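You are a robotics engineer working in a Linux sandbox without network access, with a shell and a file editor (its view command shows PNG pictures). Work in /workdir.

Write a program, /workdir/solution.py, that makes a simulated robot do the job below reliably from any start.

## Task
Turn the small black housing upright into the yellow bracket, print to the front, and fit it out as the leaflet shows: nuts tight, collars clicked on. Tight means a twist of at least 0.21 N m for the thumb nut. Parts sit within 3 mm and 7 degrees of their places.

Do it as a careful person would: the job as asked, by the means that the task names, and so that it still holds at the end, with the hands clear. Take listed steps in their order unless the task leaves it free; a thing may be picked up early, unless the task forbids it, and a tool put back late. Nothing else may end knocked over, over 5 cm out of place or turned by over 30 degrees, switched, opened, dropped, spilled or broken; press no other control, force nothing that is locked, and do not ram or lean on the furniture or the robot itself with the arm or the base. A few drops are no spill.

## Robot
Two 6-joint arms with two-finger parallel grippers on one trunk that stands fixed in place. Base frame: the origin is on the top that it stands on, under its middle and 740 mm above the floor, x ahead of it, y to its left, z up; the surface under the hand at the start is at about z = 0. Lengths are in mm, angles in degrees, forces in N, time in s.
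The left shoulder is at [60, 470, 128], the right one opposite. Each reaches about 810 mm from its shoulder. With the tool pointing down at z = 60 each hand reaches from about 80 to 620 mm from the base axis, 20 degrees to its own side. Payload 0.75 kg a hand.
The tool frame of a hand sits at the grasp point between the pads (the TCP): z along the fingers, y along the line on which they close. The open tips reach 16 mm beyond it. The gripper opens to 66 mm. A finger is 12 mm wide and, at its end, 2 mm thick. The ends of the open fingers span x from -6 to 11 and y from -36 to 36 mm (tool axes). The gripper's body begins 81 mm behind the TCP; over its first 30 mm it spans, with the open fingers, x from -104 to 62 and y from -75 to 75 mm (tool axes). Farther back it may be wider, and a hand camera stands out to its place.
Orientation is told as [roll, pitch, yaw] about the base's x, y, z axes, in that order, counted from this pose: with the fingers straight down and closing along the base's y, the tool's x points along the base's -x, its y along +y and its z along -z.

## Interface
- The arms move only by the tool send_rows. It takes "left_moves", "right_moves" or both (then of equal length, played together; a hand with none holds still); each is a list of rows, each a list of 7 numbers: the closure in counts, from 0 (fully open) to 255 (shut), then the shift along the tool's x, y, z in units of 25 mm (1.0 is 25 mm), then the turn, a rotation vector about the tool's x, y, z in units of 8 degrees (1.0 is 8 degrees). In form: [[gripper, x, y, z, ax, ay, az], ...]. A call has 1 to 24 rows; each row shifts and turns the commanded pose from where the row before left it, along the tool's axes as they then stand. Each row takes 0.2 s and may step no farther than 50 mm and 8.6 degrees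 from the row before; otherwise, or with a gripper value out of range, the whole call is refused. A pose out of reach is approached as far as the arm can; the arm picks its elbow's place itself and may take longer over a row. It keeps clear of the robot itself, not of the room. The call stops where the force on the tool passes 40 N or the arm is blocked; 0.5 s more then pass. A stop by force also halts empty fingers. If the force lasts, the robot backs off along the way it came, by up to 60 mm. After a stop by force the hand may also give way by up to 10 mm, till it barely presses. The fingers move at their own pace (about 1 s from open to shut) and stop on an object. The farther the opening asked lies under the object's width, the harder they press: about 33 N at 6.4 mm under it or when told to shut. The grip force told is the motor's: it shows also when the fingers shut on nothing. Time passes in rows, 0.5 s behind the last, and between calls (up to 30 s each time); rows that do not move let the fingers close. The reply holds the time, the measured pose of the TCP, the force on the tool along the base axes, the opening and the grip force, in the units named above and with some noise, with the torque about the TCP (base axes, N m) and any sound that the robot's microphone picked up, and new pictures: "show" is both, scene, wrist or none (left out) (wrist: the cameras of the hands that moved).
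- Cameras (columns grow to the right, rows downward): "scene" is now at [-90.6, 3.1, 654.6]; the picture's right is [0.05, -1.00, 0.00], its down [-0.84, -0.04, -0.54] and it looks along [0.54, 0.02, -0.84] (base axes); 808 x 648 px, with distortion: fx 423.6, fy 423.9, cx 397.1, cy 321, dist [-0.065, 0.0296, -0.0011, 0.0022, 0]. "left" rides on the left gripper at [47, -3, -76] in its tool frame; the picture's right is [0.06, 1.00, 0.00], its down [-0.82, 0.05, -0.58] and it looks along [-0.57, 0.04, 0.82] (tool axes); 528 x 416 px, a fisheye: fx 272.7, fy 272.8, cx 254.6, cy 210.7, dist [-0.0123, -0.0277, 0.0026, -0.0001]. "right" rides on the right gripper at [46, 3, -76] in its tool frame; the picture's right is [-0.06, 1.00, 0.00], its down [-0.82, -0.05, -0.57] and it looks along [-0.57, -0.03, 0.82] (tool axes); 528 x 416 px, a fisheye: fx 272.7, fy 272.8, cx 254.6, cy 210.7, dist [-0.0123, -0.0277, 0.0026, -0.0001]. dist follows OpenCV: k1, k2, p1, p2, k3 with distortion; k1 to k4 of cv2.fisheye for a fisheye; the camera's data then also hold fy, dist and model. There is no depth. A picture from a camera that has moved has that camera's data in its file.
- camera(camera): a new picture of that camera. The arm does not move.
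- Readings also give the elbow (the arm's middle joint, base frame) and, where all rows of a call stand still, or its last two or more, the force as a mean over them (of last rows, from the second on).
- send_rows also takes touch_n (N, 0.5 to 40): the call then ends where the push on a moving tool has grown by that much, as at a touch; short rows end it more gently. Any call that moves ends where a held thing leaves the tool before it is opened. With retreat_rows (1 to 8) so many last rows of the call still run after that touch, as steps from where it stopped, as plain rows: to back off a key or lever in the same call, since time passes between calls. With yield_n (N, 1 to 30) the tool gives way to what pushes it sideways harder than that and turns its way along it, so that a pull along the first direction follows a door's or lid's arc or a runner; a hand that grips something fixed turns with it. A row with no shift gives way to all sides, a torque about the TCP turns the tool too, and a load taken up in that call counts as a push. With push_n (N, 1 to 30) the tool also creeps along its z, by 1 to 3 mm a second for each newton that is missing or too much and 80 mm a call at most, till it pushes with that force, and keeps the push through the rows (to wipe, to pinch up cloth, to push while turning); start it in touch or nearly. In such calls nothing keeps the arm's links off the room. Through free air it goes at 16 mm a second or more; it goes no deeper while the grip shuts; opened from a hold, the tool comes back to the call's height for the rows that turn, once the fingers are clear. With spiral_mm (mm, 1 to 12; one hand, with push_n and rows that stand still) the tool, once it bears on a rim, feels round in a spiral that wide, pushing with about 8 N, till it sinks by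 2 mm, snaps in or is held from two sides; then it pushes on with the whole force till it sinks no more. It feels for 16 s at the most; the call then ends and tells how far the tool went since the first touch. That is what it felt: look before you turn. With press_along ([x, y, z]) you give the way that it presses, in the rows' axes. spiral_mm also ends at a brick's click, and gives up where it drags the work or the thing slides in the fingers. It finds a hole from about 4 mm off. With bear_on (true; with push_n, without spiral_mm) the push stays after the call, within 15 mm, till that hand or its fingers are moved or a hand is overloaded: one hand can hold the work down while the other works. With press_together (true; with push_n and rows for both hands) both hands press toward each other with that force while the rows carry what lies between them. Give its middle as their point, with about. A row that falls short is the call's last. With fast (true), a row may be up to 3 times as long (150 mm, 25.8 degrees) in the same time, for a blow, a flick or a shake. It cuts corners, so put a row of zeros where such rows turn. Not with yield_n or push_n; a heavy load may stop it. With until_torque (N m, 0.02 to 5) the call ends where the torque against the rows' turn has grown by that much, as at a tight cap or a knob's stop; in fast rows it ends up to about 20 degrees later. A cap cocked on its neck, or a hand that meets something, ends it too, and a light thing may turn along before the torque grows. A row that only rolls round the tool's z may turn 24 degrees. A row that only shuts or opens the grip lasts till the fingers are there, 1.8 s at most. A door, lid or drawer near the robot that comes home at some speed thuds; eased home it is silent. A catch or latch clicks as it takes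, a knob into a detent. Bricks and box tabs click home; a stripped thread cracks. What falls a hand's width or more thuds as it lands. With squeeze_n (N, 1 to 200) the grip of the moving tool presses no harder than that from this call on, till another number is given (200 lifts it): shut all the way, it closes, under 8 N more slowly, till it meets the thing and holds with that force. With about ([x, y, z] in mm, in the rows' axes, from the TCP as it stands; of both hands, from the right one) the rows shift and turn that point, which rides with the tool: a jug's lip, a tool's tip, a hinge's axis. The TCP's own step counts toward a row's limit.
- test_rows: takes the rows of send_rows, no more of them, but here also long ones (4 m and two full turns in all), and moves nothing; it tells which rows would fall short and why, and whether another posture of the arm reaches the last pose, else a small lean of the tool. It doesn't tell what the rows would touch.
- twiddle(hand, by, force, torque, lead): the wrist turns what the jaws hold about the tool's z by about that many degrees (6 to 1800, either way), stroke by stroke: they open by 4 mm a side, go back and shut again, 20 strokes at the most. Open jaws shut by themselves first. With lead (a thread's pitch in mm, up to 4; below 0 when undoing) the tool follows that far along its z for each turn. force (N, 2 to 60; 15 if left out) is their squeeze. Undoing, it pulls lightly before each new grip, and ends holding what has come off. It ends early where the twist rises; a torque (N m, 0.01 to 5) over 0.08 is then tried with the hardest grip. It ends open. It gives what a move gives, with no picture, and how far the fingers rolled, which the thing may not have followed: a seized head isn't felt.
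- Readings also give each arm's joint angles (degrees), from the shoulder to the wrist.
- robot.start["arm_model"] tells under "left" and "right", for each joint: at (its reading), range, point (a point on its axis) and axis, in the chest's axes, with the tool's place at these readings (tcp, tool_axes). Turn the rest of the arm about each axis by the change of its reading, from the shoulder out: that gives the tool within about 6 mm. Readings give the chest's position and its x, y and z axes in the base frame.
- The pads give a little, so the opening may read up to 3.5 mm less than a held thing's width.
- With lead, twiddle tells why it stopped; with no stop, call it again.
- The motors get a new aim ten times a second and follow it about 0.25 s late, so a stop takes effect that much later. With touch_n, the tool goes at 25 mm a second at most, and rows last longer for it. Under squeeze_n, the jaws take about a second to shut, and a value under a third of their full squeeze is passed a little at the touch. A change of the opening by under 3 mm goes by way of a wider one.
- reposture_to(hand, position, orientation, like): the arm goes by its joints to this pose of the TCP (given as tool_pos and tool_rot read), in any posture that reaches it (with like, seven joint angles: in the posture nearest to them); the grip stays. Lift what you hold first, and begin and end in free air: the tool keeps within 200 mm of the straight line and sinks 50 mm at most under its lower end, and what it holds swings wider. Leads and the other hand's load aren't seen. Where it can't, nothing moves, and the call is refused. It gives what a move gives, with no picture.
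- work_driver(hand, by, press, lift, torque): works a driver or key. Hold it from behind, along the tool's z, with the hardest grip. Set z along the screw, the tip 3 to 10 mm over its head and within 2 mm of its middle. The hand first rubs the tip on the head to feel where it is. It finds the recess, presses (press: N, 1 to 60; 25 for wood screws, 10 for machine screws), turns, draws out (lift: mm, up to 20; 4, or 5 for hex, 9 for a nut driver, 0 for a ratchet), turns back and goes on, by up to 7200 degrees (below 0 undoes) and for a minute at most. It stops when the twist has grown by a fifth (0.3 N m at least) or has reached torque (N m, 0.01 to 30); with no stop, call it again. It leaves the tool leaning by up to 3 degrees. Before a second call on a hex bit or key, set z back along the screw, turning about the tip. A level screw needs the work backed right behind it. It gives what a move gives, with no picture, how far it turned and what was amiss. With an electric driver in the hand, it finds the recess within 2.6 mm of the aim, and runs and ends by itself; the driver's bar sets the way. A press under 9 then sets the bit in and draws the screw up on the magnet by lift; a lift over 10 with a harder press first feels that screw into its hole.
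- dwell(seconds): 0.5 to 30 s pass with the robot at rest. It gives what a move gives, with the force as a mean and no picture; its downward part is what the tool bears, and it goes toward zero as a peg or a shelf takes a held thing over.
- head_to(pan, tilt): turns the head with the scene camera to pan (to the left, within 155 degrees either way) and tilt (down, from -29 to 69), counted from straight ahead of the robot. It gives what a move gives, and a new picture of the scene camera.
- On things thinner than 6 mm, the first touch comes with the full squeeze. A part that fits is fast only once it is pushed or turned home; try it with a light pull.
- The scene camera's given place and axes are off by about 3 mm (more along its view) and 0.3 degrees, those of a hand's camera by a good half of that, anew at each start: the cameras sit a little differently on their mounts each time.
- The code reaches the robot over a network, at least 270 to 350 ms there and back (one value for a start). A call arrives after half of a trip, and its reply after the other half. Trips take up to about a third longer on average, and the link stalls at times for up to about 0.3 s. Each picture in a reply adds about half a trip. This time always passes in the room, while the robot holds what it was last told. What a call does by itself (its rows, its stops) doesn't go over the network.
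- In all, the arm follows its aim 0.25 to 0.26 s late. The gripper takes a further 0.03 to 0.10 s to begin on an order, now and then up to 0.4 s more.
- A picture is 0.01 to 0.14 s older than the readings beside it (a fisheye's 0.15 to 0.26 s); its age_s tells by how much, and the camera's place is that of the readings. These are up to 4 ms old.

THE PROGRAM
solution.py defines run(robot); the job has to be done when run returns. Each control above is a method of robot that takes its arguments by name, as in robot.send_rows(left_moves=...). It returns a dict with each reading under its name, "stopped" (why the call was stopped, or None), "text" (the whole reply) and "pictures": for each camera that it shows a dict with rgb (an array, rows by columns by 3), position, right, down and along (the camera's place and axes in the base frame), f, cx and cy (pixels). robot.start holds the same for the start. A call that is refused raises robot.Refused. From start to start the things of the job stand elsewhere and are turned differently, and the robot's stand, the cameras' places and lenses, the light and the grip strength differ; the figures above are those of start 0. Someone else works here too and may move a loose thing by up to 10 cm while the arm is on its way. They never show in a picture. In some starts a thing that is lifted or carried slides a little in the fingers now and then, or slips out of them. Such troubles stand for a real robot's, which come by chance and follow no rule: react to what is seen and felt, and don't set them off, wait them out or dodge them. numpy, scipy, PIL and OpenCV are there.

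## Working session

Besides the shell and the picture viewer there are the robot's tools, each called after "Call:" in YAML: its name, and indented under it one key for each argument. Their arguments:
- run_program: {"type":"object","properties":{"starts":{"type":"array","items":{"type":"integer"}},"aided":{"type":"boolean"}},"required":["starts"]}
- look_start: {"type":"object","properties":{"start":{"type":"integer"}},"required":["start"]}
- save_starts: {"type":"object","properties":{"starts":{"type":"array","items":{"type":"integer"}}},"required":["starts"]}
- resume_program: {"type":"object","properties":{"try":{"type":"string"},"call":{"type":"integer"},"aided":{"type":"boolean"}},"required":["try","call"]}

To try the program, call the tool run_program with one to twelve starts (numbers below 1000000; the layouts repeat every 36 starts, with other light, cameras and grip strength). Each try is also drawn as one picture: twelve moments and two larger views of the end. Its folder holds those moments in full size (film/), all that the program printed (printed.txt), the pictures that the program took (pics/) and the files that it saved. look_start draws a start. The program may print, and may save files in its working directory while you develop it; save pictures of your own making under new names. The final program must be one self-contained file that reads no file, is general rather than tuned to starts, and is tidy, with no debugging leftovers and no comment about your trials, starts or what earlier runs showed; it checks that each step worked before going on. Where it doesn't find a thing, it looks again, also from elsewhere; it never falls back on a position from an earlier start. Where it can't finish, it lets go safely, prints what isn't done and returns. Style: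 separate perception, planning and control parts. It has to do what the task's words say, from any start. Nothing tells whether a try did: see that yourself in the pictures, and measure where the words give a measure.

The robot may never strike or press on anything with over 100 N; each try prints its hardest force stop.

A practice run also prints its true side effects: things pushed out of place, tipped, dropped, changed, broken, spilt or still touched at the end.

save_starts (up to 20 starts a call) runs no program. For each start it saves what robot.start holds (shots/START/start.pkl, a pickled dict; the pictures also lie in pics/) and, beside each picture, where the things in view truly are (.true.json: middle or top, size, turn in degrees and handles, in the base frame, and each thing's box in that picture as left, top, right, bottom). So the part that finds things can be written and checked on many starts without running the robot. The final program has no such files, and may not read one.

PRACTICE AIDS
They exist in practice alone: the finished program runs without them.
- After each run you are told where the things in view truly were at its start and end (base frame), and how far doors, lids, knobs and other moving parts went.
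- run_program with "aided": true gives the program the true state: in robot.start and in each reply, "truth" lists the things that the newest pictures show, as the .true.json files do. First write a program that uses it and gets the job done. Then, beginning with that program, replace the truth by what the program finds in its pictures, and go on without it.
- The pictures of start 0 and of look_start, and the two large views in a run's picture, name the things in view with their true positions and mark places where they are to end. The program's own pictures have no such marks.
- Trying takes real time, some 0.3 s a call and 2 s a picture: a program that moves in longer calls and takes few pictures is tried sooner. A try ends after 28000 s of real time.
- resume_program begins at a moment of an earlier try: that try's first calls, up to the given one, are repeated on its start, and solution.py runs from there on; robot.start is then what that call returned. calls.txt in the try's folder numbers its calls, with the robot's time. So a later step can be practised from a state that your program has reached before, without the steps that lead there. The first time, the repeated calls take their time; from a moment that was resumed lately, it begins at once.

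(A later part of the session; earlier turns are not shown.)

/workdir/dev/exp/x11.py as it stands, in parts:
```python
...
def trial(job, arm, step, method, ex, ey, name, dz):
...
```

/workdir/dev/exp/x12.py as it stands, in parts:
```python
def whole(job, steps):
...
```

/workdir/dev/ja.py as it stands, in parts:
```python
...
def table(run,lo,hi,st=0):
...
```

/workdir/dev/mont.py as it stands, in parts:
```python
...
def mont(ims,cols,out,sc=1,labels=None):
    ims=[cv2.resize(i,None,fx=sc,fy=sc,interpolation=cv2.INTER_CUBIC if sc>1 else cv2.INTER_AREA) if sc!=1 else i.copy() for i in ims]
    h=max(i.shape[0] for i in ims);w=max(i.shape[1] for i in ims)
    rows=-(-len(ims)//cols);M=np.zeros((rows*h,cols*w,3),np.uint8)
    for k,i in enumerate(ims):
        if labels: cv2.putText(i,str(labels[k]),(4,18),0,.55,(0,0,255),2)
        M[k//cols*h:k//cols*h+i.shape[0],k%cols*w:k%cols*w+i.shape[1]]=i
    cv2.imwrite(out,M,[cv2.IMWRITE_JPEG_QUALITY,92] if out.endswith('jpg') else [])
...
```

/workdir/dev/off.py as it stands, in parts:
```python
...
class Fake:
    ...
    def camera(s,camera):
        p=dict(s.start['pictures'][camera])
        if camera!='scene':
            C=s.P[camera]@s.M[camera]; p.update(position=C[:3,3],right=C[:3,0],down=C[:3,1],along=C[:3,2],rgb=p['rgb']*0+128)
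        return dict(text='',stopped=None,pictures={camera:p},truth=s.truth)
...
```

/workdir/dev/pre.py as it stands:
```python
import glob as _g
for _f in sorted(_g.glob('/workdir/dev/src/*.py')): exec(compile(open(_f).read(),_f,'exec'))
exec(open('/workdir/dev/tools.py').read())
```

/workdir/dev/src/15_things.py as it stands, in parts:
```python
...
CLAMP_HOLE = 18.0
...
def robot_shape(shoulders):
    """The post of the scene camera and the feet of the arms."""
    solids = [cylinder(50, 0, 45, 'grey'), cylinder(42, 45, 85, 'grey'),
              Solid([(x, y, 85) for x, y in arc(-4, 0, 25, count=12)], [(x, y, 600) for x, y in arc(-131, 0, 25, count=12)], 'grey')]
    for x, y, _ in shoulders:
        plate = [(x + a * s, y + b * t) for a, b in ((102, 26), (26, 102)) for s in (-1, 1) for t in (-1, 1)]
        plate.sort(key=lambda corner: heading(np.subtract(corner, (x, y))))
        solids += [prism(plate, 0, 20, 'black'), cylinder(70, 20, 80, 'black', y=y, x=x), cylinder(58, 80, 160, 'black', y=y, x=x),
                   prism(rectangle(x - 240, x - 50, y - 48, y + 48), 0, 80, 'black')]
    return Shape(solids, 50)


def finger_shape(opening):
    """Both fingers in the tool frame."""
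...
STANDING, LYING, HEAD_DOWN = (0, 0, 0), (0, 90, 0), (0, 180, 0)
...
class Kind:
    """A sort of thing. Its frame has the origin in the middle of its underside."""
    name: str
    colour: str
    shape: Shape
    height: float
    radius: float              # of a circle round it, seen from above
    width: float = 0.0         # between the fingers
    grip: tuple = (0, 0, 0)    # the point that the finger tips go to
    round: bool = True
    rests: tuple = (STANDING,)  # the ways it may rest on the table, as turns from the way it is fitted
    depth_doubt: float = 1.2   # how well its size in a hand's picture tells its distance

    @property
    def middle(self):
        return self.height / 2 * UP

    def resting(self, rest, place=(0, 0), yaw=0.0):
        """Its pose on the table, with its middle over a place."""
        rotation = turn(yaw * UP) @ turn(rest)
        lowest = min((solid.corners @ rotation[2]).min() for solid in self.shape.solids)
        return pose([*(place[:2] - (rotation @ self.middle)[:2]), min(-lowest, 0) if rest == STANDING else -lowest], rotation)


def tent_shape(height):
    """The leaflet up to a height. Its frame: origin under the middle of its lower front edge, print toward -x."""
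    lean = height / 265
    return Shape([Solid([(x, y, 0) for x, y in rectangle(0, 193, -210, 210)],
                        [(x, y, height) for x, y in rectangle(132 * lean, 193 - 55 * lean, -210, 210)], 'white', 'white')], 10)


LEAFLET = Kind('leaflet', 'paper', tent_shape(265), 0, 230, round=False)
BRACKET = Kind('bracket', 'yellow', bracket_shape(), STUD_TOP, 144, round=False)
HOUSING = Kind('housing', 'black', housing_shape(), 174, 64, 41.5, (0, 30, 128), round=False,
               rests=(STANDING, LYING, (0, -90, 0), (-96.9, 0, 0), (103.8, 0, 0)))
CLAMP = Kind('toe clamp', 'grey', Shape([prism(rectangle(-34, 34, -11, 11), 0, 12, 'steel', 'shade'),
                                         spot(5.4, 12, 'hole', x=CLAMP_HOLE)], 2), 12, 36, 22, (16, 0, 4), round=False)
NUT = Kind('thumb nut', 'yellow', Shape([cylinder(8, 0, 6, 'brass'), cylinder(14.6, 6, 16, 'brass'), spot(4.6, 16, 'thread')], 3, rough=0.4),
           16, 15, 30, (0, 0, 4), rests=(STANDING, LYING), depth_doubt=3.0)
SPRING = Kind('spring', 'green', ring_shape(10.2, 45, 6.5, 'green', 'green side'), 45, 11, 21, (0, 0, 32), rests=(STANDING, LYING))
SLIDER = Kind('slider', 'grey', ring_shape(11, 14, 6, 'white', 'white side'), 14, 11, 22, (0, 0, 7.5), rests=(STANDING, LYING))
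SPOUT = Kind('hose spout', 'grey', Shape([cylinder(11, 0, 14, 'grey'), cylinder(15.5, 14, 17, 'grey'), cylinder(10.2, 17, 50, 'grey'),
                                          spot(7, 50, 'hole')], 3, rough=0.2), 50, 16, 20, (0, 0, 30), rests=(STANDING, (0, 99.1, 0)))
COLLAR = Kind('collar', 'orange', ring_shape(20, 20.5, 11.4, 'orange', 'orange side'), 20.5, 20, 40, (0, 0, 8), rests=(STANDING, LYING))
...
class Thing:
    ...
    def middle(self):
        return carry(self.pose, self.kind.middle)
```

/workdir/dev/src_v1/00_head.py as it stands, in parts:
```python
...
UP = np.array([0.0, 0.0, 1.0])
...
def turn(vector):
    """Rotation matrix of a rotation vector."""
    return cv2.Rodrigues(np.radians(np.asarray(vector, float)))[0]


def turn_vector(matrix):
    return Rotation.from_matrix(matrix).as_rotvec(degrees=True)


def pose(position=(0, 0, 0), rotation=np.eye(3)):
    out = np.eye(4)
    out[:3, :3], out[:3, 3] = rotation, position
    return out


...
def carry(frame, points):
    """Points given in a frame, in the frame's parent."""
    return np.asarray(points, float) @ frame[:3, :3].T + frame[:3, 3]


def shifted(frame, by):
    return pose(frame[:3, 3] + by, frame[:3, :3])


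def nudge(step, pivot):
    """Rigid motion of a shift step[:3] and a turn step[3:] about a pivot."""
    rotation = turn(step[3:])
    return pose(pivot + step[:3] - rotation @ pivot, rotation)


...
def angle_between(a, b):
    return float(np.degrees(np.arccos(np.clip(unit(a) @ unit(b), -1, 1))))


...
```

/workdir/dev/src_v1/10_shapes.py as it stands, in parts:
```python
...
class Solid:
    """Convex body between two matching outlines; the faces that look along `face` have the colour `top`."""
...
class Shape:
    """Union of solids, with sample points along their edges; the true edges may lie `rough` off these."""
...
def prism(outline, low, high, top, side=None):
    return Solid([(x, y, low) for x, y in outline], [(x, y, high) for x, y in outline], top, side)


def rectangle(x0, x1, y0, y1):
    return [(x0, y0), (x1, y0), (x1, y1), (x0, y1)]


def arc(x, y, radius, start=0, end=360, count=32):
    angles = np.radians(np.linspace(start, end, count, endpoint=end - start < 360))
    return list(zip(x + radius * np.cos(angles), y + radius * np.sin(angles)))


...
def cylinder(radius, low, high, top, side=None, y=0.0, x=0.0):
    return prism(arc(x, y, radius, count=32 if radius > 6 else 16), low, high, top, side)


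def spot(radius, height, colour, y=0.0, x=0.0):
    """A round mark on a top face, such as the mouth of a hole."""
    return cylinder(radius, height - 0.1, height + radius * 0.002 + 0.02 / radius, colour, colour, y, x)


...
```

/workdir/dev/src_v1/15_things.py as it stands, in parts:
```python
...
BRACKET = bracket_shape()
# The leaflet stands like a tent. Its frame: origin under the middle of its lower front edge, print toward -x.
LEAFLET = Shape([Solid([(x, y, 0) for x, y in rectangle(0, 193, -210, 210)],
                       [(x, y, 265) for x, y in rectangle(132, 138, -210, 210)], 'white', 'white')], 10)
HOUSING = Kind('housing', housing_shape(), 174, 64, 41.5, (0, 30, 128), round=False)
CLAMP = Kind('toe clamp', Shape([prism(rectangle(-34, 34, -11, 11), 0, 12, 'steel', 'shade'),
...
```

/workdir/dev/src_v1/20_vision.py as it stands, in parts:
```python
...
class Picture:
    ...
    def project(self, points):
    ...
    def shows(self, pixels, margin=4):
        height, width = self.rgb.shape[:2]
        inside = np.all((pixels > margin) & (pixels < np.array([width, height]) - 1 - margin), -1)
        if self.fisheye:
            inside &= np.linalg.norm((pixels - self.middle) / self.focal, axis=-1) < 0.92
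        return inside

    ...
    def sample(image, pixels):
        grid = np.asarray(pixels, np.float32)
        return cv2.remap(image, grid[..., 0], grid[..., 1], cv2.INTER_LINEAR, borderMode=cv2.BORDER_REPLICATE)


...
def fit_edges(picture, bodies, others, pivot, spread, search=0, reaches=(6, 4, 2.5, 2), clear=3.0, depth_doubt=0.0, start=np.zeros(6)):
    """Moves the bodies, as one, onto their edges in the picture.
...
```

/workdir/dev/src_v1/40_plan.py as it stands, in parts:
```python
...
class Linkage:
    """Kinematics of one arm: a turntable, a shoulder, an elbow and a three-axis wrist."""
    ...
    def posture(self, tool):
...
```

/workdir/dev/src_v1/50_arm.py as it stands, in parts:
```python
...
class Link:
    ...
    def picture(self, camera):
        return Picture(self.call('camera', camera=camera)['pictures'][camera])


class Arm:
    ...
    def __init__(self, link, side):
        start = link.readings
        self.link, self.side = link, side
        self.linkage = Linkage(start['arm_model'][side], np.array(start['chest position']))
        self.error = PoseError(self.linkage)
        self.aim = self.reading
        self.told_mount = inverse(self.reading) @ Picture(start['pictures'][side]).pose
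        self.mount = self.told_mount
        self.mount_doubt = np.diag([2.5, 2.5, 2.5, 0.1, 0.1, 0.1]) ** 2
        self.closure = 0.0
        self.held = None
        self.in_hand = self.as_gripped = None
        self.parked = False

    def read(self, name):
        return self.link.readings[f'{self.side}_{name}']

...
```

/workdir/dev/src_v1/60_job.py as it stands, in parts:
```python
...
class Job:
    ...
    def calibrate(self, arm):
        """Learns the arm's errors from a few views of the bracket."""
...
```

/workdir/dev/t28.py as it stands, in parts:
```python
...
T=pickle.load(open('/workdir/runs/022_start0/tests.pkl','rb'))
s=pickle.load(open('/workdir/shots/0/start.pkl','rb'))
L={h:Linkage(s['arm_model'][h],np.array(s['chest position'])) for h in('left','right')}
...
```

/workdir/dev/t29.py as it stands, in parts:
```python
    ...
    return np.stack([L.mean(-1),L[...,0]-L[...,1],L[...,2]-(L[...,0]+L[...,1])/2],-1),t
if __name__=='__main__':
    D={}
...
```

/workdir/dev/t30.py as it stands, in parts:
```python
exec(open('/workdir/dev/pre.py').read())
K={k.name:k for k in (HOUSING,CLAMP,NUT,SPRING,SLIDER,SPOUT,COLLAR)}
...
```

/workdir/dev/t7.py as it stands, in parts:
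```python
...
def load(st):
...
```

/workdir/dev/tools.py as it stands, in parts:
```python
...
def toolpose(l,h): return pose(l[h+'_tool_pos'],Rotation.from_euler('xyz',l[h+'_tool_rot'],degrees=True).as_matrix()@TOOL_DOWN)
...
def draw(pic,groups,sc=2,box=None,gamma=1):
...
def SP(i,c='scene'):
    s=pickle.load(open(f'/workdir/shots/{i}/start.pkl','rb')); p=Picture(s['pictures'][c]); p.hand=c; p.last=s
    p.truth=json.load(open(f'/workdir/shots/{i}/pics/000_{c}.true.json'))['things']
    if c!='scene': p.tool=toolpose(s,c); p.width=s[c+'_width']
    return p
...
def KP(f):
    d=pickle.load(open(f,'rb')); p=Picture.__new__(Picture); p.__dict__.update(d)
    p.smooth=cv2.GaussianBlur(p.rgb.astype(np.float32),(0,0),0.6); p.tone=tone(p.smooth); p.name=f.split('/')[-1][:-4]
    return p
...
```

View /workdir/dev/v.jpg

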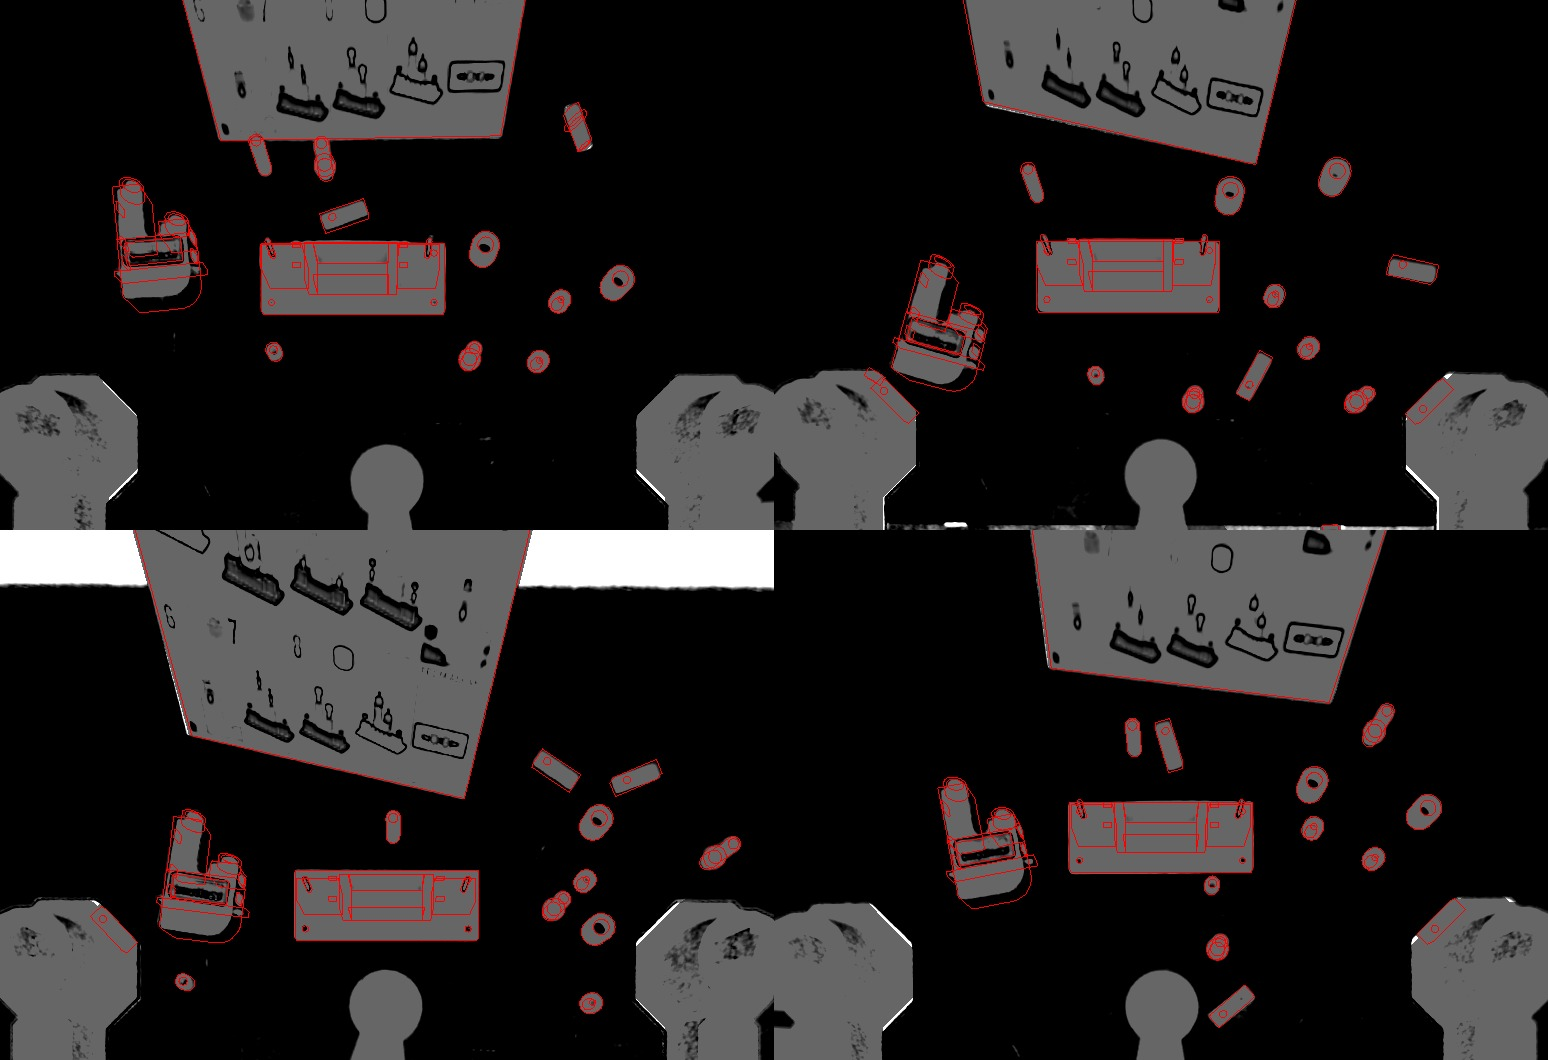

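```bash
cd /workdir/dev; python3 - <<'E'
s=open('src/15_things.py').read()
s=s.replace("((102, 26), (26, 102))","((103, 34), (34, 103))")
s=s.replace('''    depth_doubt: float = 1.2   # how well its size in a hand's picture tells its distance
''','''    depth_doubt: float = 1.2   # how well its size in a hand's picture tells its distance
    face: Shape = None         # the part of it that shows its colour, if not all of it does
''')
s=s.replace("spot(5.4, 12, 'hole', x=CLAMP_HOLE)], 2), 12, 36, 22, (16, 0, 4), round=False)","spot(5.4, 12, 'hole', x=CLAMP_HOLE)], 2), 12, 36, 22, (16, 0, 4), round=False,\n             face=Shape([prism(rectangle(-34, 34, -11, 11), 9, 12, 'steel')], 10))")
s=s.replace('''        return carry(self.pose, self.kind.middle)
''','''        return carry(self.pose, self.kind.middle)

    def turned(self, angle):
        return Thing(self.kind, nudge(np.r_[0, 0, 0, angle * UP], self.middle) @ self.pose)
''')
s=s.replace('''    def resting(self, rest, place=(0, 0), yaw=0.0):
        """Its pose on the table, with its middle over a place."""
        rotation = turn(yaw * UP) @ turn(rest)
        lowest = min((solid.corners @ rotation[2]).min() for solid in self.shape.solids)
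        return pose([*(place[:2] - (rotation @ self.middle)[:2]), min(-lowest, 0) if rest == STANDING else -lowest], rotation)
''','''    def resting(self, rest, place=(0, 0)):
        """Its pose on the table, with its middle over a place."""
        rotation = turn(rest)
        lowest = 0.0 if rest == STANDING else min((solid.corners @ rotation[2]).min() for solid in self.shape.solids)
        return pose([*(place[:2] - (rotation @ self.middle)[:2]), -lowest], rotation)
''')
a=s.index('def tent_shape'); b=s.index('BRACKET = Kind')
s=s[:a]+'''# The leaflet stands like a tent. Its frame: origin under the middle of its lower front edge, print toward -x.
LEAFLET = Kind('leaflet', 'paper', Shape([Solid([(x, y, 0) for x, y in rectangle(0, 193, -210, 210)],
                                                [(x, y, 265) for x, y in rectangle(132, 138, -210, 210)], 'white')], 10), 0, 230, round=False)
'''+s[b:]
s=s.replace('''    @property
    def middle(self):
        return self.height / 2 * UP
''','''    @property
    def middle(self):
        return self.height / 2 * UP
''')
s=s.replace('''    def turned(self, angle):''','''    @property
    def spins_freely(self):
        """Whether it looks the same however it is turned on the table."""
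        return self.kind.round and abs(self.pose[2, 2]) > 0.9

    def turned(self, angle):''')
open('src/15_things.py','w').write(s)
E
cat > src/27_survey.py <<'E'
def ramp(values, low, high):
    return np.clip((values - low) / (high - low), 0, 1)


class TopView:
    """A picture laid onto the table's plane, in which each thing shows as its shadow from the camera.

    Colours are judged against the table's own, which takes out the light and the shade.
    """
    CELL = 1.5
    CORNER, SIZE = np.array([-50.0, -570.0]), np.array([520, 760])

    def __init__(self, picture, fixed):
        self.picture, self.eye = picture, picture.pose[:3, 3]
        places = self.CORNER + self.CELL * np.moveaxis(np.indices(self.SIZE), 0, -1)
        pixels = picture.project(np.dstack([places, np.zeros(self.SIZE)]))
        self.free = picture.shows(pixels).astype(np.float32)
        for body in fixed:
            self.cover(body)
        rgb = picture.sample(picture.smooth, pixels)
        bare = (self.free > 0) & (np.abs(places - [280, 0]) < [240, 440]).all(-1)
        self.table = np.median(rgb[bare] if bare.any() else rgb.reshape(-1, 3), 0)
        self.colours = self.classify(rgb)
        self.colours['paper'] = cv2.morphologyEx(self.colours['white'], cv2.MORPH_CLOSE, np.ones((41, 41)))

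    def classify(self, rgb):
        """For each colour, how surely the samples have it."""
        r, g, b = np.moveaxis(np.log((rgb + 8) / (self.table + 8)), -1, 0)
        light, red, blue = (r + g + b) / 3, r - g, b - (r + g) / 2
        orange, green = ramp(red, 0.3, 0.5), ramp(-red, 0.25, 0.45)
        grey = ramp(blue, 0.05, 0.12) * (1 - green)
        return {'orange': orange, 'green': green, 'yellow': ramp(-blue, 0.25, 0.45) * (1 - orange), 'grey': grey,
                'white': grey * ramp(light, -0.05, 0.1), 'black': np.maximum(ramp(-light, 0.6, 0.85) * (1 - green), orange)}

    def shadow(self, body):
        """The outlines of a body's solids, in cells."""
        shape, frame = body
        for solid in shape.solids:
            corners = carry(frame, solid.corners) - self.eye
            flat = self.eye[:2] + corners[:, :2] * self.eye[2] / np.maximum(-corners[:, 2:], 0.06 * self.eye[2])
            yield ((flat - self.CORNER) / self.CELL)[:, ::-1]

    @staticmethod
    def paint(image, outlines, value, margin=0):
        for outline in outlines:
            hull = cv2.convexHull(np.int32(outline * 16))
            cv2.fillConvexPoly(image, hull, value, cv2.LINE_8, 4)
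            if margin:
                cv2.polylines(image, [hull], True, value, 2 * margin, cv2.LINE_8, 4)

    def cover(self, body, margin=3):
        """Leaves what a body hides out of the search."""
        self.paint(self.free, self.shadow(body), 0, margin)

    def visible_share(self, thing):
        inside = np.zeros_like(self.free)
        self.paint(inside, self.shadow(thing.body), 1)
        return (inside * self.free).sum() / max(inside.sum(), 1)

    @staticmethod
    def _window(image, corner, size):
        return cv2.warpAffine(image, np.float32([[1, 0, -corner[0]], [0, 1, -corner[1]]]), tuple(size), flags=cv2.INTER_NEAREST)

    def match(self, thing, reach):
        """Shifts a thing by up to `reach` onto a patch of its colour. Returns how well the two agree, and the thing."""
        outlines = list(self.shadow((thing.kind.face or thing.kind.shape, thing.pose)))
        corners = np.clip(np.vstack(outlines), -40, self.SIZE[::-1] + 40)
        rim, reach = int(np.clip(0.15 * np.ptp(corners, axis=0).min(), 4, 10)), int(reach / self.CELL)
        low = np.floor(corners.min(0)).astype(int) - rim
        size = np.ceil(corners.max(0)).astype(int) + rim - low
        inside = np.zeros(size[::-1], np.float32)
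        self.paint(inside, [outline - low for outline in outlines], 1)
        around = cv2.dilate(inside, np.ones((2 * rim + 1,) * 2)) - inside
        free = self._window(self.free, low - reach, size + 2 * reach)
        colour = self._window(self.colours[thing.kind.colour], low - reach, size + 2 * reach) * free
        common = cv2.matchTemplate(colour, inside, cv2.TM_CCORR)
        union = 0.75 * cv2.matchTemplate(free, inside, cv2.TM_CCORR) + 0.25 * inside.sum() + cv2.matchTemplate(colour, around, cv2.TM_CCORR)
        score = common / (union + 1)
        best = np.unravel_index(np.argmax(score), score.shape)
        shift = (np.array(best) - reach) * self.CELL * max(0.2, 1 - thing.middle[2] / self.eye[2])
        return float(score[best]), Thing(thing.kind, shifted(thing.pose, [*shift, 0]))

    def settle(self, thing, reach, turns=(0,)):
        """The place and turn near a thing's that match best, found first roughly and then finely."""
        for angles in (turns, (0, -3, 3, -6, 6), (0, -1.5, 1.5)):
            score, thing = max((self.match(thing.turned(angle), reach) for angle in angles[:1 if thing.spins_freely else None]),
                               key=lambda trial: trial[0])
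            reach = 6 + thing.kind.radius / 8
        if thing.kind is CLAMP:
            thing = min(thing, thing.turned(180), key=self._light_at_hole)
        return score, thing

    def _light_at_hole(self, clamp):
        points = carry(clamp.pose, [(x, y, CLAMP.height) for x, y in arc(CLAMP_HOLE, 0, 2.5, count=8)])
        return self.picture.sample(self.picture.smooth, self.picture.project(points)[None]).mean()

    def patches(self, colour, radius):
        """Middle and half the extent of each patch of a colour that suits a thing's radius, the largest first."""
        mask = cv2.morphologyEx(np.uint8(self.colours[colour] * self.free > 0.5), cv2.MORPH_OPEN, np.ones((3, 3)))
        _, _, stats, middles = cv2.connectedComponentsWithStats(mask)
        extents, areas = self.CELL * stats[:, 2:4].max(1) / 2, self.CELL ** 2 * stats[:, 4]
        return [(tuple(self.CORNER + self.CELL * middles[n, ::-1]), extents[n]) for n in 1 + np.argsort(-areas[1:])
                if areas[n] > 0.7 * radius ** 2 and extents[n] < 100 + 3 * radius]

    def explain(self, kinds, place, extent):
        """The thing that best explains a patch, and its score. A part is more likely standing, as it was laid out."""
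        options = []
        for kind in kinds:
            for rest in kind.rests:
                height = Thing(kind, kind.resting(rest)).middle[2]
                under = place + (self.eye[:2] - place) * height / max(self.eye[2], 2 * height)
                turns = range(-45, 46, 15) if kind in (BRACKET, LEAFLET) else range(0, 360, 15)
                score, thing = self.settle(Thing(kind, kind.resting(rest, under)), 8 + 0.6 * extent, turns)
                options.append((score - 0.06 * (kind.round and rest != STANDING), thing))
        return max(options, key=lambda option: option[0])

    def find(self, wanted, known=()):
        """Up to as many things of each kind as `wanted` lists; the kinds have one colour. Known things are tried first."""
        wanted, found, doubtful = list(wanted), [], {}

        def accept(thing):
            wanted.remove(thing.kind)
            found.append(thing)
            self.cover(thing.body, margin=2)

        for score, thing in (self.settle(each, 10) for each in known):
            if score > 0.72 and thing.kind in wanted:
                accept(thing)
        while wanted:
            fresh = [patch for patch in self.patches(wanted[0].colour, min(kind.radius for kind in wanted)) if patch[0] not in doubtful]
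            if not fresh:
                break
            score, thing = doubtful[fresh[0][0]] = self.explain(set(wanted), *fresh[0])
            log('   patch', np.array(fresh[0][0]), thing.kind.name, round(score, 2))
            if score > 0.72:
                accept(thing)
        for _, thing in sorted(doubtful.values(), key=lambda option: -option[0]):
            if thing.kind in wanted and self.match(thing, 2)[0] > 0.5:
                accept(thing)
        return found
E
cat > t31.py <<'E'
exec(open('/workdir/dev/pre.py').read())
LOG=[]
def log(*a): LOG.append(a)
s0=pickle.load(open('/workdir/shots/0/start.pkl','rb'))
L={h:Linkage(s0['arm_model'][h],np.array(s0['chest position'])) for h in('left','right')}
def arms(p):
    out=[(robot_shape([l.shoulder for l in L.values()]),pose())]
    if hasattr(p,'last'):
        for h in L:
            T=toolpose(p.last,h); _,sh,el,wr=L[h].posture(T).points[:4]
            out+=[(finger_shape(66),T),(Shape([prism(rectangle(-104,62,-75,75),-130,-76,'black'),prism(rectangle(-45,45,-45,45),-230,-130,'black')],50),T)]
            for a,b in((sh,el),(el,wr)):
                c=np.array(list(itertools.product((-45,45),repeat=3))); out.append((Shape([Solid(a+c,b+c,'black')],500),pose()))
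    return out
def survey(p):
    v=TopView(p,arms(p)); out=[]; T=[time.time()]
    for w in ([BRACKET],[LEAFLET],[HOUSING],[COLLAR]*2,[NUT]*2,[SPRING],[CLAMP,CLAMP,SPOUT,SPOUT,SLIDER]):
        if w[0] is COLLAR: v.free0=v.free.copy()
        out+=v.find(w); T.append(time.time())
    return v,out,np.diff(T)
def show(v,out):
    im=cv2.cvtColor(np.uint8(255*np.maximum.reduce([v.colours[k] for k in('grey','orange','green','yellow','black')])*(.4+.6*v.free0)),8)
    for t in out:
        for o in v.shadow(t.body): cv2.polylines(im,[cv2.convexHull(np.int32(o*16))],True,(0,0,255),1,8,4)
    return im[::-1,::-1]
if __name__=='__main__':
  ims=[]; S={}
  for f in sys.argv[1:]:
    LOG.clear()
    p=SP(int(f)) if f.isdigit() else KP(sorted(glob.glob(f'/workdir/runs/{f}/k*scene.pkl'))[0]); v,out,T=survey(p)
    tr=[t for t in map(truth_thing,p.truth) if t]; msg=[]
    for a in LOG: S.setdefault(a[2],[]).append(a[3])
    for t in out:
        if t.kind in(BRACKET,LEAFLET): continue
        o=min([o for o in tr if o.kind is t.kind] or [t],key=lambda o:np.linalg.norm(o.middle-t.middle))
        d=np.linalg.norm(t.middle-o.middle); a=angle_between(t.pose[:3,2],o.pose[:3,2]) if t.kind.round else np.linalg.norm(turn_vector(t.pose[:3,:3]@o.pose[:3,:3].T))
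        if d>13 or a>6 or o is t: msg.append(f'BAD {t.kind.name} {t.middle.round()} d{d:.0f} a{a:.0f} vis{v.visible_share(t):.1f}')
    v.free=v.free0
    for o in tr:
        if not any(t.kind is o.kind and np.linalg.norm(t.middle-o.middle)<13 for t in out): msg.append(f'MISS {o.kind.name} {o.middle.round()} vis{v.visible_share(o):.1f}')
    if sum(t.kind in(BRACKET,LEAFLET) for t in out)<2: msg.append('NO FIXTURE')
    if msg: print(f,round(T.sum(),1),msg); ims.append(show(v,out))
  print({k:np.percentile(x,[0,10,50]).round(2) for k,x in S.items()})
  if ims: mont(ims[:6],3,'v.jpg',.8)
E
python3 t31.py $(cd ../runs; ls -d 02[01]*) $(seq 0 35) $(seq 136 155)
```

```text
021_start10 3.9 ['BAD thumb nut [ 382. -147.   15.] d10 a90 vis0.0']
021_start19 4.5 ['BAD toe clamp [703. 408.   6.] d743 a146 vis0.0', 'BAD toe clamp [702. 481.   6.] d808 a34 vis0.0', 'BAD hose spout [ 341. -364.   14.] d164 a99 vis0.0', 'MISS toe clamp [ 353. -248.    6.] vis1.0', 'MISS toe clamp [ 342. -365.    6.] vis1.0', 'MISS hose spout [ 147. -243.   25.] vis1.0']
4 3.3 ['BAD toe clamp [ 702. -477.    6.] d686 a176 vis0.0', 'BAD hose spout [227.  14.  14.] d211 a99 vis0.0', 'BAD slider [ 653. -556.    7.] d942 a0 vis0.0', 'MISS slider [293. 314.   7.] vis1.0', 'MISS hose spout [ 185. -193.   25.] vis1.0', 'MISS toe clamp [224.  16.   6.] vis0.8']
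6 3.3 ['BAD toe clamp [634. 454.   6.] d638 a19 vis0.0', 'BAD toe clamp [634. 527.   6.] d701 a161 vis0.0', 'BAD hose spout [292. -83.  14.] d106 a99 vis0.0', 'BAD slider [ 640. -155.    7.] d725 a0 vis0.0', 'MISS slider [ 25. 230.   7.] vis1.0', 'MISS toe clamp [ 241. -395.    6.] vis1.0', 'MISS hose spout [245. 168.  25.] vis1.0', 'MISS toe clamp [292. -85.   6.] vis1.0']
7 2.9 ['BAD slider [351. -75.  11.] d5 a90 vis0.0']
10 3.2 ['BAD thumb nut [ 381. -147.   15.] d10 a90 vis0.0', 'BAD toe clamp [578. -49.   6.] d251 a23 vis0.0', 'BAD toe clamp [577. -21.   6.] d278 a24 vis0.0', 'BAD hose spout [561.   6.  25.] d322 a0 vis0.0', 'MISS toe clamp [ 566. -299.    6.] vis1.0', 'MISS hose spout [ 209. -297.   25.] vis1.0', 'MISS toe clamp [  54. -117.    6.] vis1.0', 'NO FIXTURE']
11 2.7 ['BAD toe clamp [ 680. -131.    6.] d377 a126 vis0.0', 'BAD toe clamp [ 618. -107.    6.] d328 a142 vis0.0', 'BAD hose spout [ 312. -234.   14.] d183 a99 vis0.0', 'MISS toe clamp [ 319. -242.    6.] vis1.0', 'MISS toe clamp [ 102. -137.    6.] vis1.0', 'MISS hose spout [ 132. -266.   25.] vis1.0', 'NO FIXTURE']
14 4.1 ['BAD toe clamp [702. 525.   6.] d668 a26 vis0.0', 'BAD toe clamp [702. 446.   6.] d605 a154 vis0.0', 'BAD hose spout [ 316. -205.   14.] d86 a99 vis0.0', 'MISS toe clamp [ 313. -202.    6.] vis1.0', 'MISS hose spout [  54. -228.   25.] vis1.0', 'MISS toe clamp [324. -26.   6.] vis1.0']
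15 2.8 ['BAD toe clamp [522. -57.   6.] d176 a169 vis0.0', 'BAD toe clamp [515.  80.   6.] d215 a172 vis0.0', 'BAD hose spout [513.  -5.  25.] d215 a0 vis0.0', 'MISS toe clamp [346. -54.   6.] vis1.0', 'MISS toe clamp [ 209. -383.    6.] vis1.0', 'MISS hose spout [374. 159.  25.] vis1.0', 'MISS collar [ 435. -293.   10.] vis0.0']
19 3.9 ['BAD toe clamp [701. 408.   6.] d743 a146 vis0.0', 'BAD toe clamp [702. 482.   6.] d809 a34 vis0.0', 'BAD hose spout [ 342. -365.   14.] d164 a99 vis0.0', 'MISS toe clamp [ 353. -248.    6.] vis1.0', 'MISS toe clamp [ 342. -365.    6.] vis1.0', 'MISS hose spout [ 147. -243.   25.] vis1.0']
26 2.9 ['BAD toe clamp [ 702. -461.    6.] d809 a140 vis0.0', 'BAD toe clamp [702. 346.   6.] d875 a135 vis0.0', 'MISS toe clamp [ -84. -270.    6.] vis0.0', 'MISS toe clamp [-91. -22.   6.] vis0.0']
27 3.5 ['BAD toe clamp [ 442. -553.    6.] d471 a71 vis0.0', 'BAD hose spout [122.  42.  14.] d281 a99 vis0.0', 'MISS hose spout [400.  86.  25.] vis1.0', 'MISS toe clamp [129.  53.   6.] vis1.0']
29 3.1 ['BAD slider [309. 131.  11.] d4 a90 vis0.0']
30 2.9 ['BAD collar [ 389. -209.   10.] d15 a0 vis0.0', 'BAD collar [ 341. -283.   10.] d16 a0 vis0.0', 'BAD toe clamp [ 309. -416.    6.] d17 a0 vis0.0', 'BAD hose spout [ 379. -398.   25.] d19 a0 vis0.0', 'BAD hose spout [ 162. -264.   25.] d14 a0 vis0.0', 'BAD slider [416. 139.  11.] d13 a90 vis0.0', 'MISS spring [481. 360.  22.] vis0.0', 'MISS toe clamp [ 302. -401.    6.] vis1.0', 'MISS hose spout [ 156. -252.   25.] vis1.0', 'MISS hose spout [ 370. -381.   25.] vis1.0', 'MISS collar [ 333. -270.   10.] vis1.0', 'MISS collar [ 380. -197.   10.] vis1.0']
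35 4.2 ['BAD toe clamp [ 703. -526.    6.] d641 a45 vis0.0', 'BAD toe clamp [ 702. -449.    6.] d580 a45 vis0.0', 'BAD hose spout [323.  -1.  14.] d173 a99 vis0.0', 'MISS toe clamp [  26. -241.    6.] vis1.0', 'MISS hose spout [ 158. -246.   25.] vis1.0', 'MISS toe clamp [332.  -3.   6.] vis1.0']
137 3.5 ['BAD slider [314. 122.  11.] d10 a90 vis0.0']
138 3.8 ['BAD toe clamp [508.  29.   6.] d378 a44 vis0.0', 'BAD hose spout [ 303. -389.   14.] d68 a99 vis0.0', 'BAD slider [ 540. -269.    7.] d436 a0 vis0.0', 'MISS spring [481. 360.  22.] vis0.0', 'MISS slider [406. 146.   7.] vis1.0', 'MISS toe clamp [ 302. -401.    6.] vis1.0', 'MISS hose spout [ 156. -252.   25.] vis1.0']
139 3.5 ['BAD toe clamp [ 381. -549.    6.] d265 a108 vis0.0', 'MISS toe clamp [364. -12.   6.] vis1.0']
142 3.8 ['BAD toe clamp [518. 204.   6.] d283 a121 vis0.0', 'BAD toe clamp [520. 277.   6.] d354 a59 vis0.0', 'BAD hose spout [554. 297.  14.] d284 a99 vis0.0', 'BAD hose spout [427. -63.  14.] d136 a99 vis0.0', 'MISS toe clamp [ 110. -128.    6.] vis1.0', 'MISS hose spout [ 357. -311.   25.] vis1.0', 'MISS toe clamp [428. -64.   6.] vis1.0', 'MISS hose spout [388.  67.  25.] vis1.0', 'NO FIXTURE']
143 4.2 ['BAD toe clamp [ 702. -525.    6.] d640 a45 vis0.0', 'BAD toe clamp [ 702. -448.    6.] d579 a136 vis0.0', 'MISS toe clamp [  26. -241.    6.] vis1.0', 'MISS toe clamp [332.  -3.   6.] vis1.0']
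146 3.3 ['BAD toe clamp [679. -99.   6.] d215 a64 vis0.0', 'BAD toe clamp [ 620. -165.    6.] d163 a156 vis0.0', 'BAD hose spout [ 573. -164.   14.] d255 a99 vis0.0', 'BAD hose spout [ 697. -139.   14.] d371 a99 vis0.0', 'BAD slider [ 404. -346.    7.] d667 a0 vis0.0', 'MISS slider [414. 321.   7.] vis1.0', 'MISS toe clamp [ 465. -112.    6.] vis1.0', 'MISS hose spout [ 377. -326.   25.] vis1.0', 'MISS toe clamp [436. -18.   6.] vis1.0', 'MISS hose spout [  60. -116.   25.] vis1.0', 'NO FIXTURE']
147 4.2 ['BAD slider [182. -75.  11.] d4 a90 vis0.0']
148 3.6 ['BAD toe clamp [ 703. -526.    6.] d723 a176 vis0.0', 'BAD toe clamp [ 702. -449.    6.] d667 a176 vis0.0', 'MISS toe clamp [  22. -115.    6.] vis1.0', 'MISS toe clamp [224.  16.   6.] vis1.0']
149 2.9 ['BAD collar [ 527. -289.   20.] d13 a90 vis0.0']
150 3.0 ['BAD toe clamp [702. 523.   6.] d734 a161 vis0.0', 'BAD toe clamp [648. 451.   6.] d643 a159 vis0.0', 'BAD slider [680. 468.   7.] d697 a0 vis0.0', 'BAD hose spout [292. -77.  14.] d100 a99 vis0.0', 'MISS slider [ 25. 230.   7.] vis1.0', 'MISS toe clamp [ 241. -395.    6.] vis1.0', 'MISS hose spout [245. 168.  25.] vis1.0', 'MISS toe clamp [292. -85.   6.] vis1.0']
151 2.8 ['BAD toe clamp [ 589. -138.    6.] d191 a19 vis0.0', 'BAD toe clamp [ 514. -123.    6.] d151 a68 vis0.0', 'BAD hose spout [ 475. -122.   14.] d276 a99 vis0.0', 'BAD hose spout [ 506. -305.   14.] d144 a99 vis0.0', 'BAD slider [ 418. -402.    7.] d332 a0 vis0.0', 'MISS spring [282. 427.  22.] vis0.0', 'MISS slider [350. -77.   7.] vis1.0', 'MISS toe clamp [ 373. -175.    6.] vis1.0', 'MISS hose spout [ 386. -383.   25.] vis1.0', 'MISS toe clamp [ 507. -311.    6.] vis1.0', 'MISS hose spout [ 99. -88.  25.] vis1.0', 'NO FIXTURE']
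155 3.4 ['BAD toe clamp [703. -15.   6.] d446 a36 vis0.0', 'BAD toe clamp [ 702. -141.    6.] d396 a36 vis0.0', 'BAD hose spout [ 319. -240.   14.] d189 a99 vis0.0', 'MISS toe clamp [ 319. -242.    6.] vis1.0', 'MISS toe clamp [ 102. -137.    6.] vis1.0', 'MISS hose spout [ 132. -267.   25.] vis1.0', 'NO FIXTURE']
{'bracket': array([0.94, 0.96, 0.97]), 'leaflet': array([0.6 , 0.72, 0.84]), 'housing': array([0.81, 0.87, 0.91]), 'collar': array([0.62, 0.82, 0.87]), 'thumb nut': array([0.54, 0.83, 0.87]), 'spring': array([0.56, 0.8 , 0.84]), 'toe clamp': array([0.72, 0.75, 0.89]), 'hose spout': array([0.65, 0.7 , 0.88]), 'slider': array([0.35, 0.64, 0.77])}
```

```bash
cd /workdir/dev; python3 - <<'E'
s=open('src/27_survey.py').read()
s=s.replace('''        return [(tuple(self.CORNER + self.CELL * middles[n, ::-1]), extents[n]) for n in 1 + np.argsort(-areas[1:])
                if areas[n] > 0.7 * radius ** 2 and extents[n] < 100 + 3 * radius]''','''        whole = (stats[:, :2] > 0).all(1) & (stats[:, :2] + stats[:, 2:4] < self.SIZE[::-1]).all(1) | (colour == 'paper')
        return [(tuple(self.CORNER + self.CELL * middles[n, ::-1]), extents[n]) for n in 1 + np.argsort(-areas[1:])
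                if whole[n] and areas[n] > 0.7 * radius ** 2 and extents[n] < 50 + 3 * radius]''')
s=s.replace('''        union = 0.75 * cv2.matchTemplate(free, inside, cv2.TM_CCORR) + 0.25 * inside.sum() + cv2.matchTemplate(colour, around, cv2.TM_CCORR)
''','''        union = cv2.matchTemplate(0.25 + 0.75 * free, inside, cv2.TM_CCORR) + cv2.matchTemplate(colour + 0.12 * (1 - free), around, cv2.TM_CCORR)
''')
s=s.replace("score - 0.06 * (kind.round and rest != STANDING)","score - (0.15 if kind.height < 25 else 0.05) * (kind.round and rest != STANDING)")
s=s.replace("CORNER, SIZE = np.array([-50.0, -570.0]), np.array([520, 760])","CORNER, SIZE = np.array([-150.0, -600.0]), np.array([580, 800])")
open('src/27_survey.py','w').write(s)
s=open('t31.py').read()
s=s.replace("    v.free=v.free0\n","""    v.free=v.free0
    pr=[(t.middle[:2],o.middle[:2]) for t in out for o in tr if t.kind is o.kind and np.linalg.norm(t.middle-o.middle)<25]
    a=np.array([x[0]@[1,1j] for x in pr]); b=np.array([x[1]@[1,1j] for x in pr]); A=np.c_[a-250,np.ones(len(a))]; c=np.linalg.lstsq(A,b-a,rcond=None)[0]
    E.append([c[0].real*100,np.degrees(c[0].imag),c[1].real,c[1].imag,np.abs(A@c-b+a).max(),np.abs(b-a).max()])
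""").replace("ims=[]; S={}","ims=[]; S={}; E=[]").replace("d>13","d>22").replace("<13 for","<22 for")
s+="  print('scale% rot dx dy resid max',np.std(E,0),np.mean(E,0),np.abs(E).max(0))\n"
open('t31.py','w').write(s)
E
python3 t31.py $(cd ../runs; ls -d 02[01]*) $(seq 0 35) $(seq 136 155) | cut -c1-330
```

```text
10 3.4 ['BAD toe clamp [561. 308.   6.] d607 a113 vis0.0', 'BAD toe clamp [560. 197.   6.] d496 a66 vis0.0', 'MISS toe clamp [ 566. -299.    6.] vis1.0', 'MISS toe clamp [  54. -117.    6.] vis1.0', 'NO FIXTURE']
11 2.8 ['BAD toe clamp [ 561. -248.    6.] d242 a36 vis0.0', 'BAD hose spout [ 312. -234.   14.] d183 a99 vis0.0', 'BAD slider [ 574. -298.    7.] d675 a0 vis0.0', 'MISS slider [404. 355.   7.] vis1.0', 'MISS toe clamp [ 319. -242.    6.] vis1.0', 'MISS hose spout [ 132. -266.   25.] vis1.0', 'NO FIXTURE']
15 3.7 ['MISS collar [ 435. -293.   10.] vis0.0']
22 4.3 ['MISS spring [463. 429.  22.] vis0.4']
26 4.1 ['MISS toe clamp [-91. -22.   6.] vis0.0']
30 4.5 ['MISS spring [481. 360.  22.] vis0.0']
138 4.5 ['BAD hose spout [503.  64.  14.] d465 a99 vis0.0', 'MISS spring [481. 360.  22.] vis0.0', 'MISS hose spout [ 156. -252.   25.] vis1.0']
139 4.8 ['BAD toe clamp [ 380. -551.    6.] d267 a108 vis0.0', 'BAD hose spout [357. -14.  14.] d210 a99 vis0.0', 'MISS toe clamp [364. -12.   6.] vis1.0', 'MISS hose spout [113.  31.  25.] vis1.0']
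142 4.4 ['NO FIXTURE']
146 4.3 ['NO FIXTURE']
151 3.0 ['BAD toe clamp [488.  29.   6.] d234 a112 vis0.0', 'BAD toe clamp [496. 153.   6.] d351 a117 vis0.0', 'BAD hose spout [ 506. -303.   14.] d145 a99 vis0.0', 'BAD hose spout [ 370. -171.   14.] d212 a99 vis0.0', 'BAD slider [ 418. -401.    7.] d331 a0 vis0.0', 'MISS spring [282. 427.  22.] vis0.0', 'MISS slider [350. -77.
154 3.8 ['BAD toe clamp [562. 269.   6.] d568 a67 vis0.0', 'BAD hose spout [ 545. -292.   25.] d241 a0 vis0.0', 'MISS toe clamp [ 566. -299.    6.] vis1.0', 'MISS hose spout [ 209. -297.   25.] vis1.0', 'NO FIXTURE']
155 3.0 ['NO FIXTURE']
{'bracket': array([0.94, 0.96, 0.97]), 'leaflet': array([0.57, 0.72, 0.84]), 'housing': array([0.81, 0.87, 0.91]), 'collar': array([0.57, 0.82, 0.87]), 'thumb nut': array([0.54, 0.83, 0.87]), 'spring': array([0.46, 0.79, 0.84]), 'toe clamp': array([0.45, 0.73, 0.9 ]), 'hose spout': array([0.44, 0.78, 0.89]), 'slider': array([0.2
scale% rot dx dy resid max [0.76 0.21 2.92 3.35 0.7  2.83] [-0.17  0.06 -1.1  -0.67  1.98  7.28] [ 1.85  0.5   8.05  9.03  5.44 19.21]
```

View /workdir/dev/v.jpg

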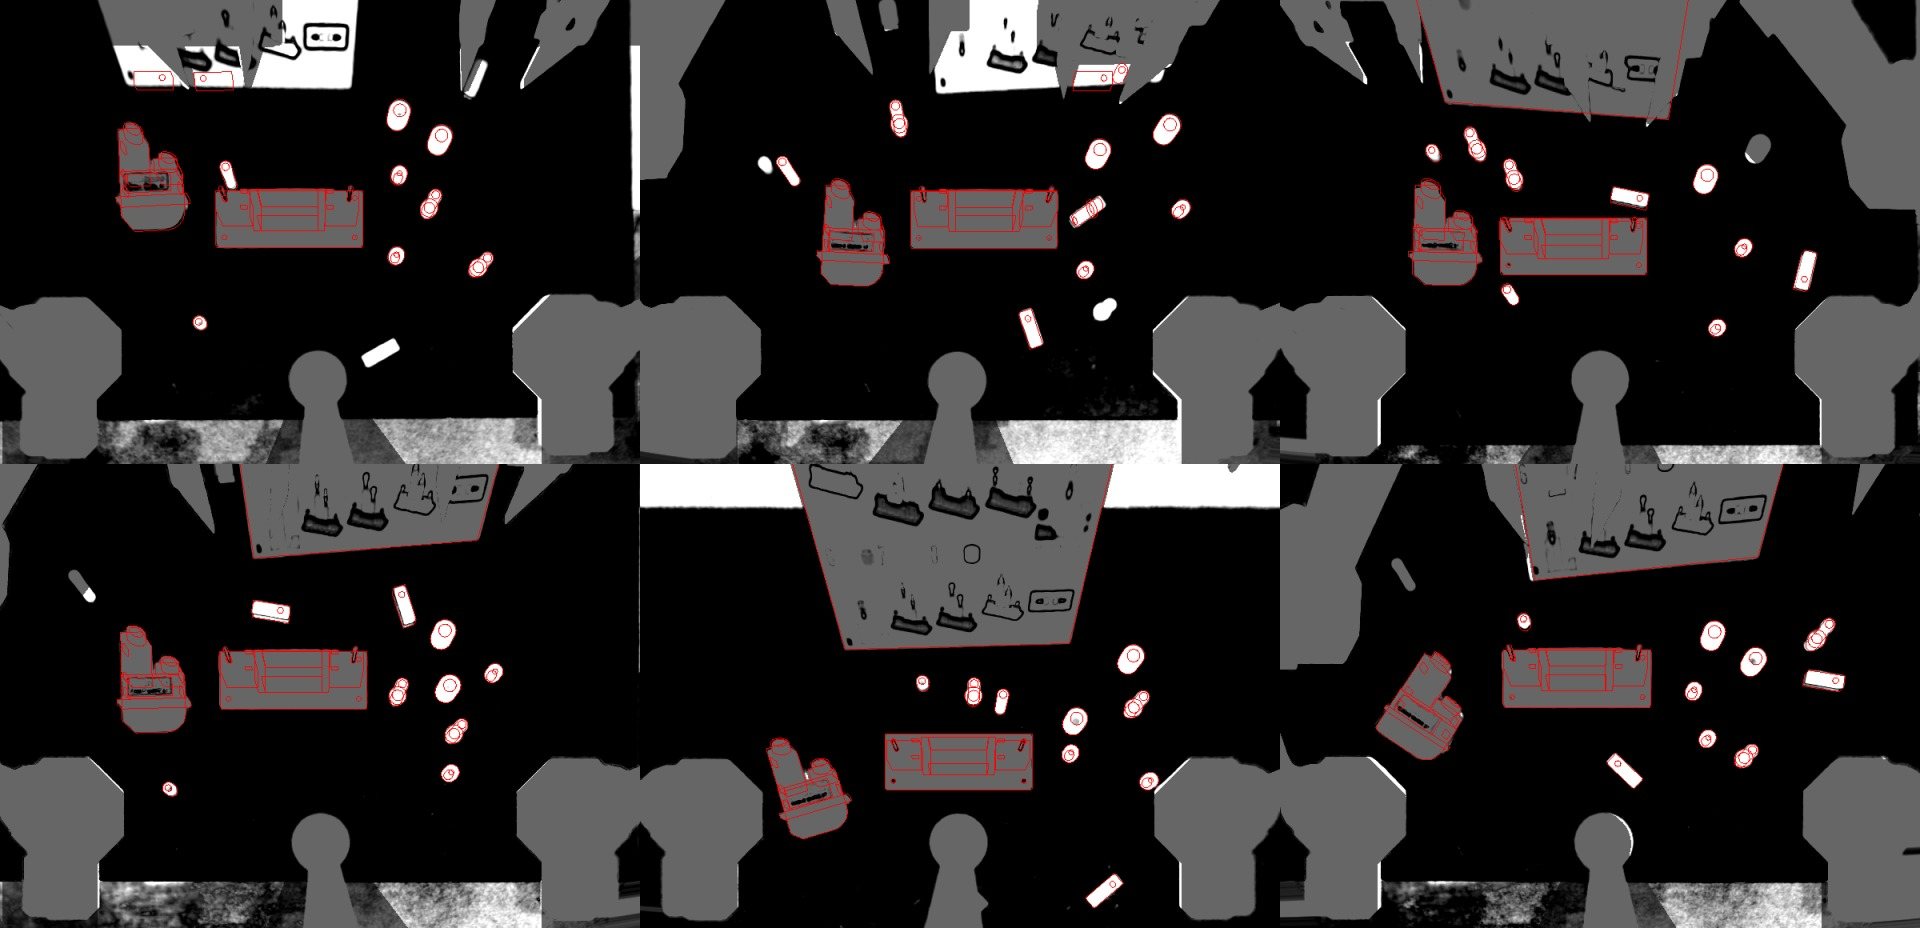

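```bash
cd /workdir/dev; cat > t32.py <<'E'
exec(open('/workdir/dev/pre.py').read())
def make(P,v):
    sol=[]
    for y in (470,-470):
        a,b=P['a'],P['b']; ax=P['ax']
        pl=[(60+ax,y+P['bx']),(60+b,y+a),(60-b,y+a),(60-ax,y+P['bx']),(60-ax,y-P['bx']),(60-b,y-a),(60+b,y-a),(60+ax,y-P['bx'])]
        sol.append(prism(pl,0,P['h'],'black'))
    return Shape(sol,6)
oth=Shape([c for y in(470,-470) for c in (cylinder(75,20,80,'finger',y=y,x=60),cylinder(62,80,200,'finger',y=y,x=60),prism(rectangle(-200,10,y-55,y+55),0,85,'finger'))],50)
views=[dict(pic=p,frame=pose(),others=[(oth,pose())],pivot=p.pose[:3,3].copy(),spread=[3,3,5,.3,.3,.3]) for p in map(SP,list(range(36))+list(range(136,156)))]
P=dict(a=103,b=34,ax=103,bx=34,h=20)
for v in views:
    f=fit_edges(v['pic'],[(make(P,v),pose())],v['others'],v['pivot'],v['spread'],search=8); v['step']=f.step
P=calibrate(make,P,list(P),views,rounds=(4,3,2,2),psig=5)
print(np.percentile([v['score'] for v in views],[0,10,50]),np.std([v['step'] for v in views],0),np.mean([v['step'] for v in views],0))
mont([draw(v['pic'],[([(make(P,v),nudge(v['step'],v['pivot']))],v['others'])],2,(0,300,808,620)) for v in views[1:4]],1,'v.jpg',.8)
E
python3 t32.py
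```

```text
{'a': 101.11, 'b': 42.43, 'ax': 101.36, 'bx': 42.38, 'h': 10.41}
sd {'a': 0.3, 'b': 0.07, 'ax': 0.21, 'bx': 0.36, 'h': 0.53}
[0.94 0.99 1.  ] [1.54 1.24 3.94 0.15 0.14 0.18] [ 0.32  0.   -0.14  0.05 -0.03  0.03]
```

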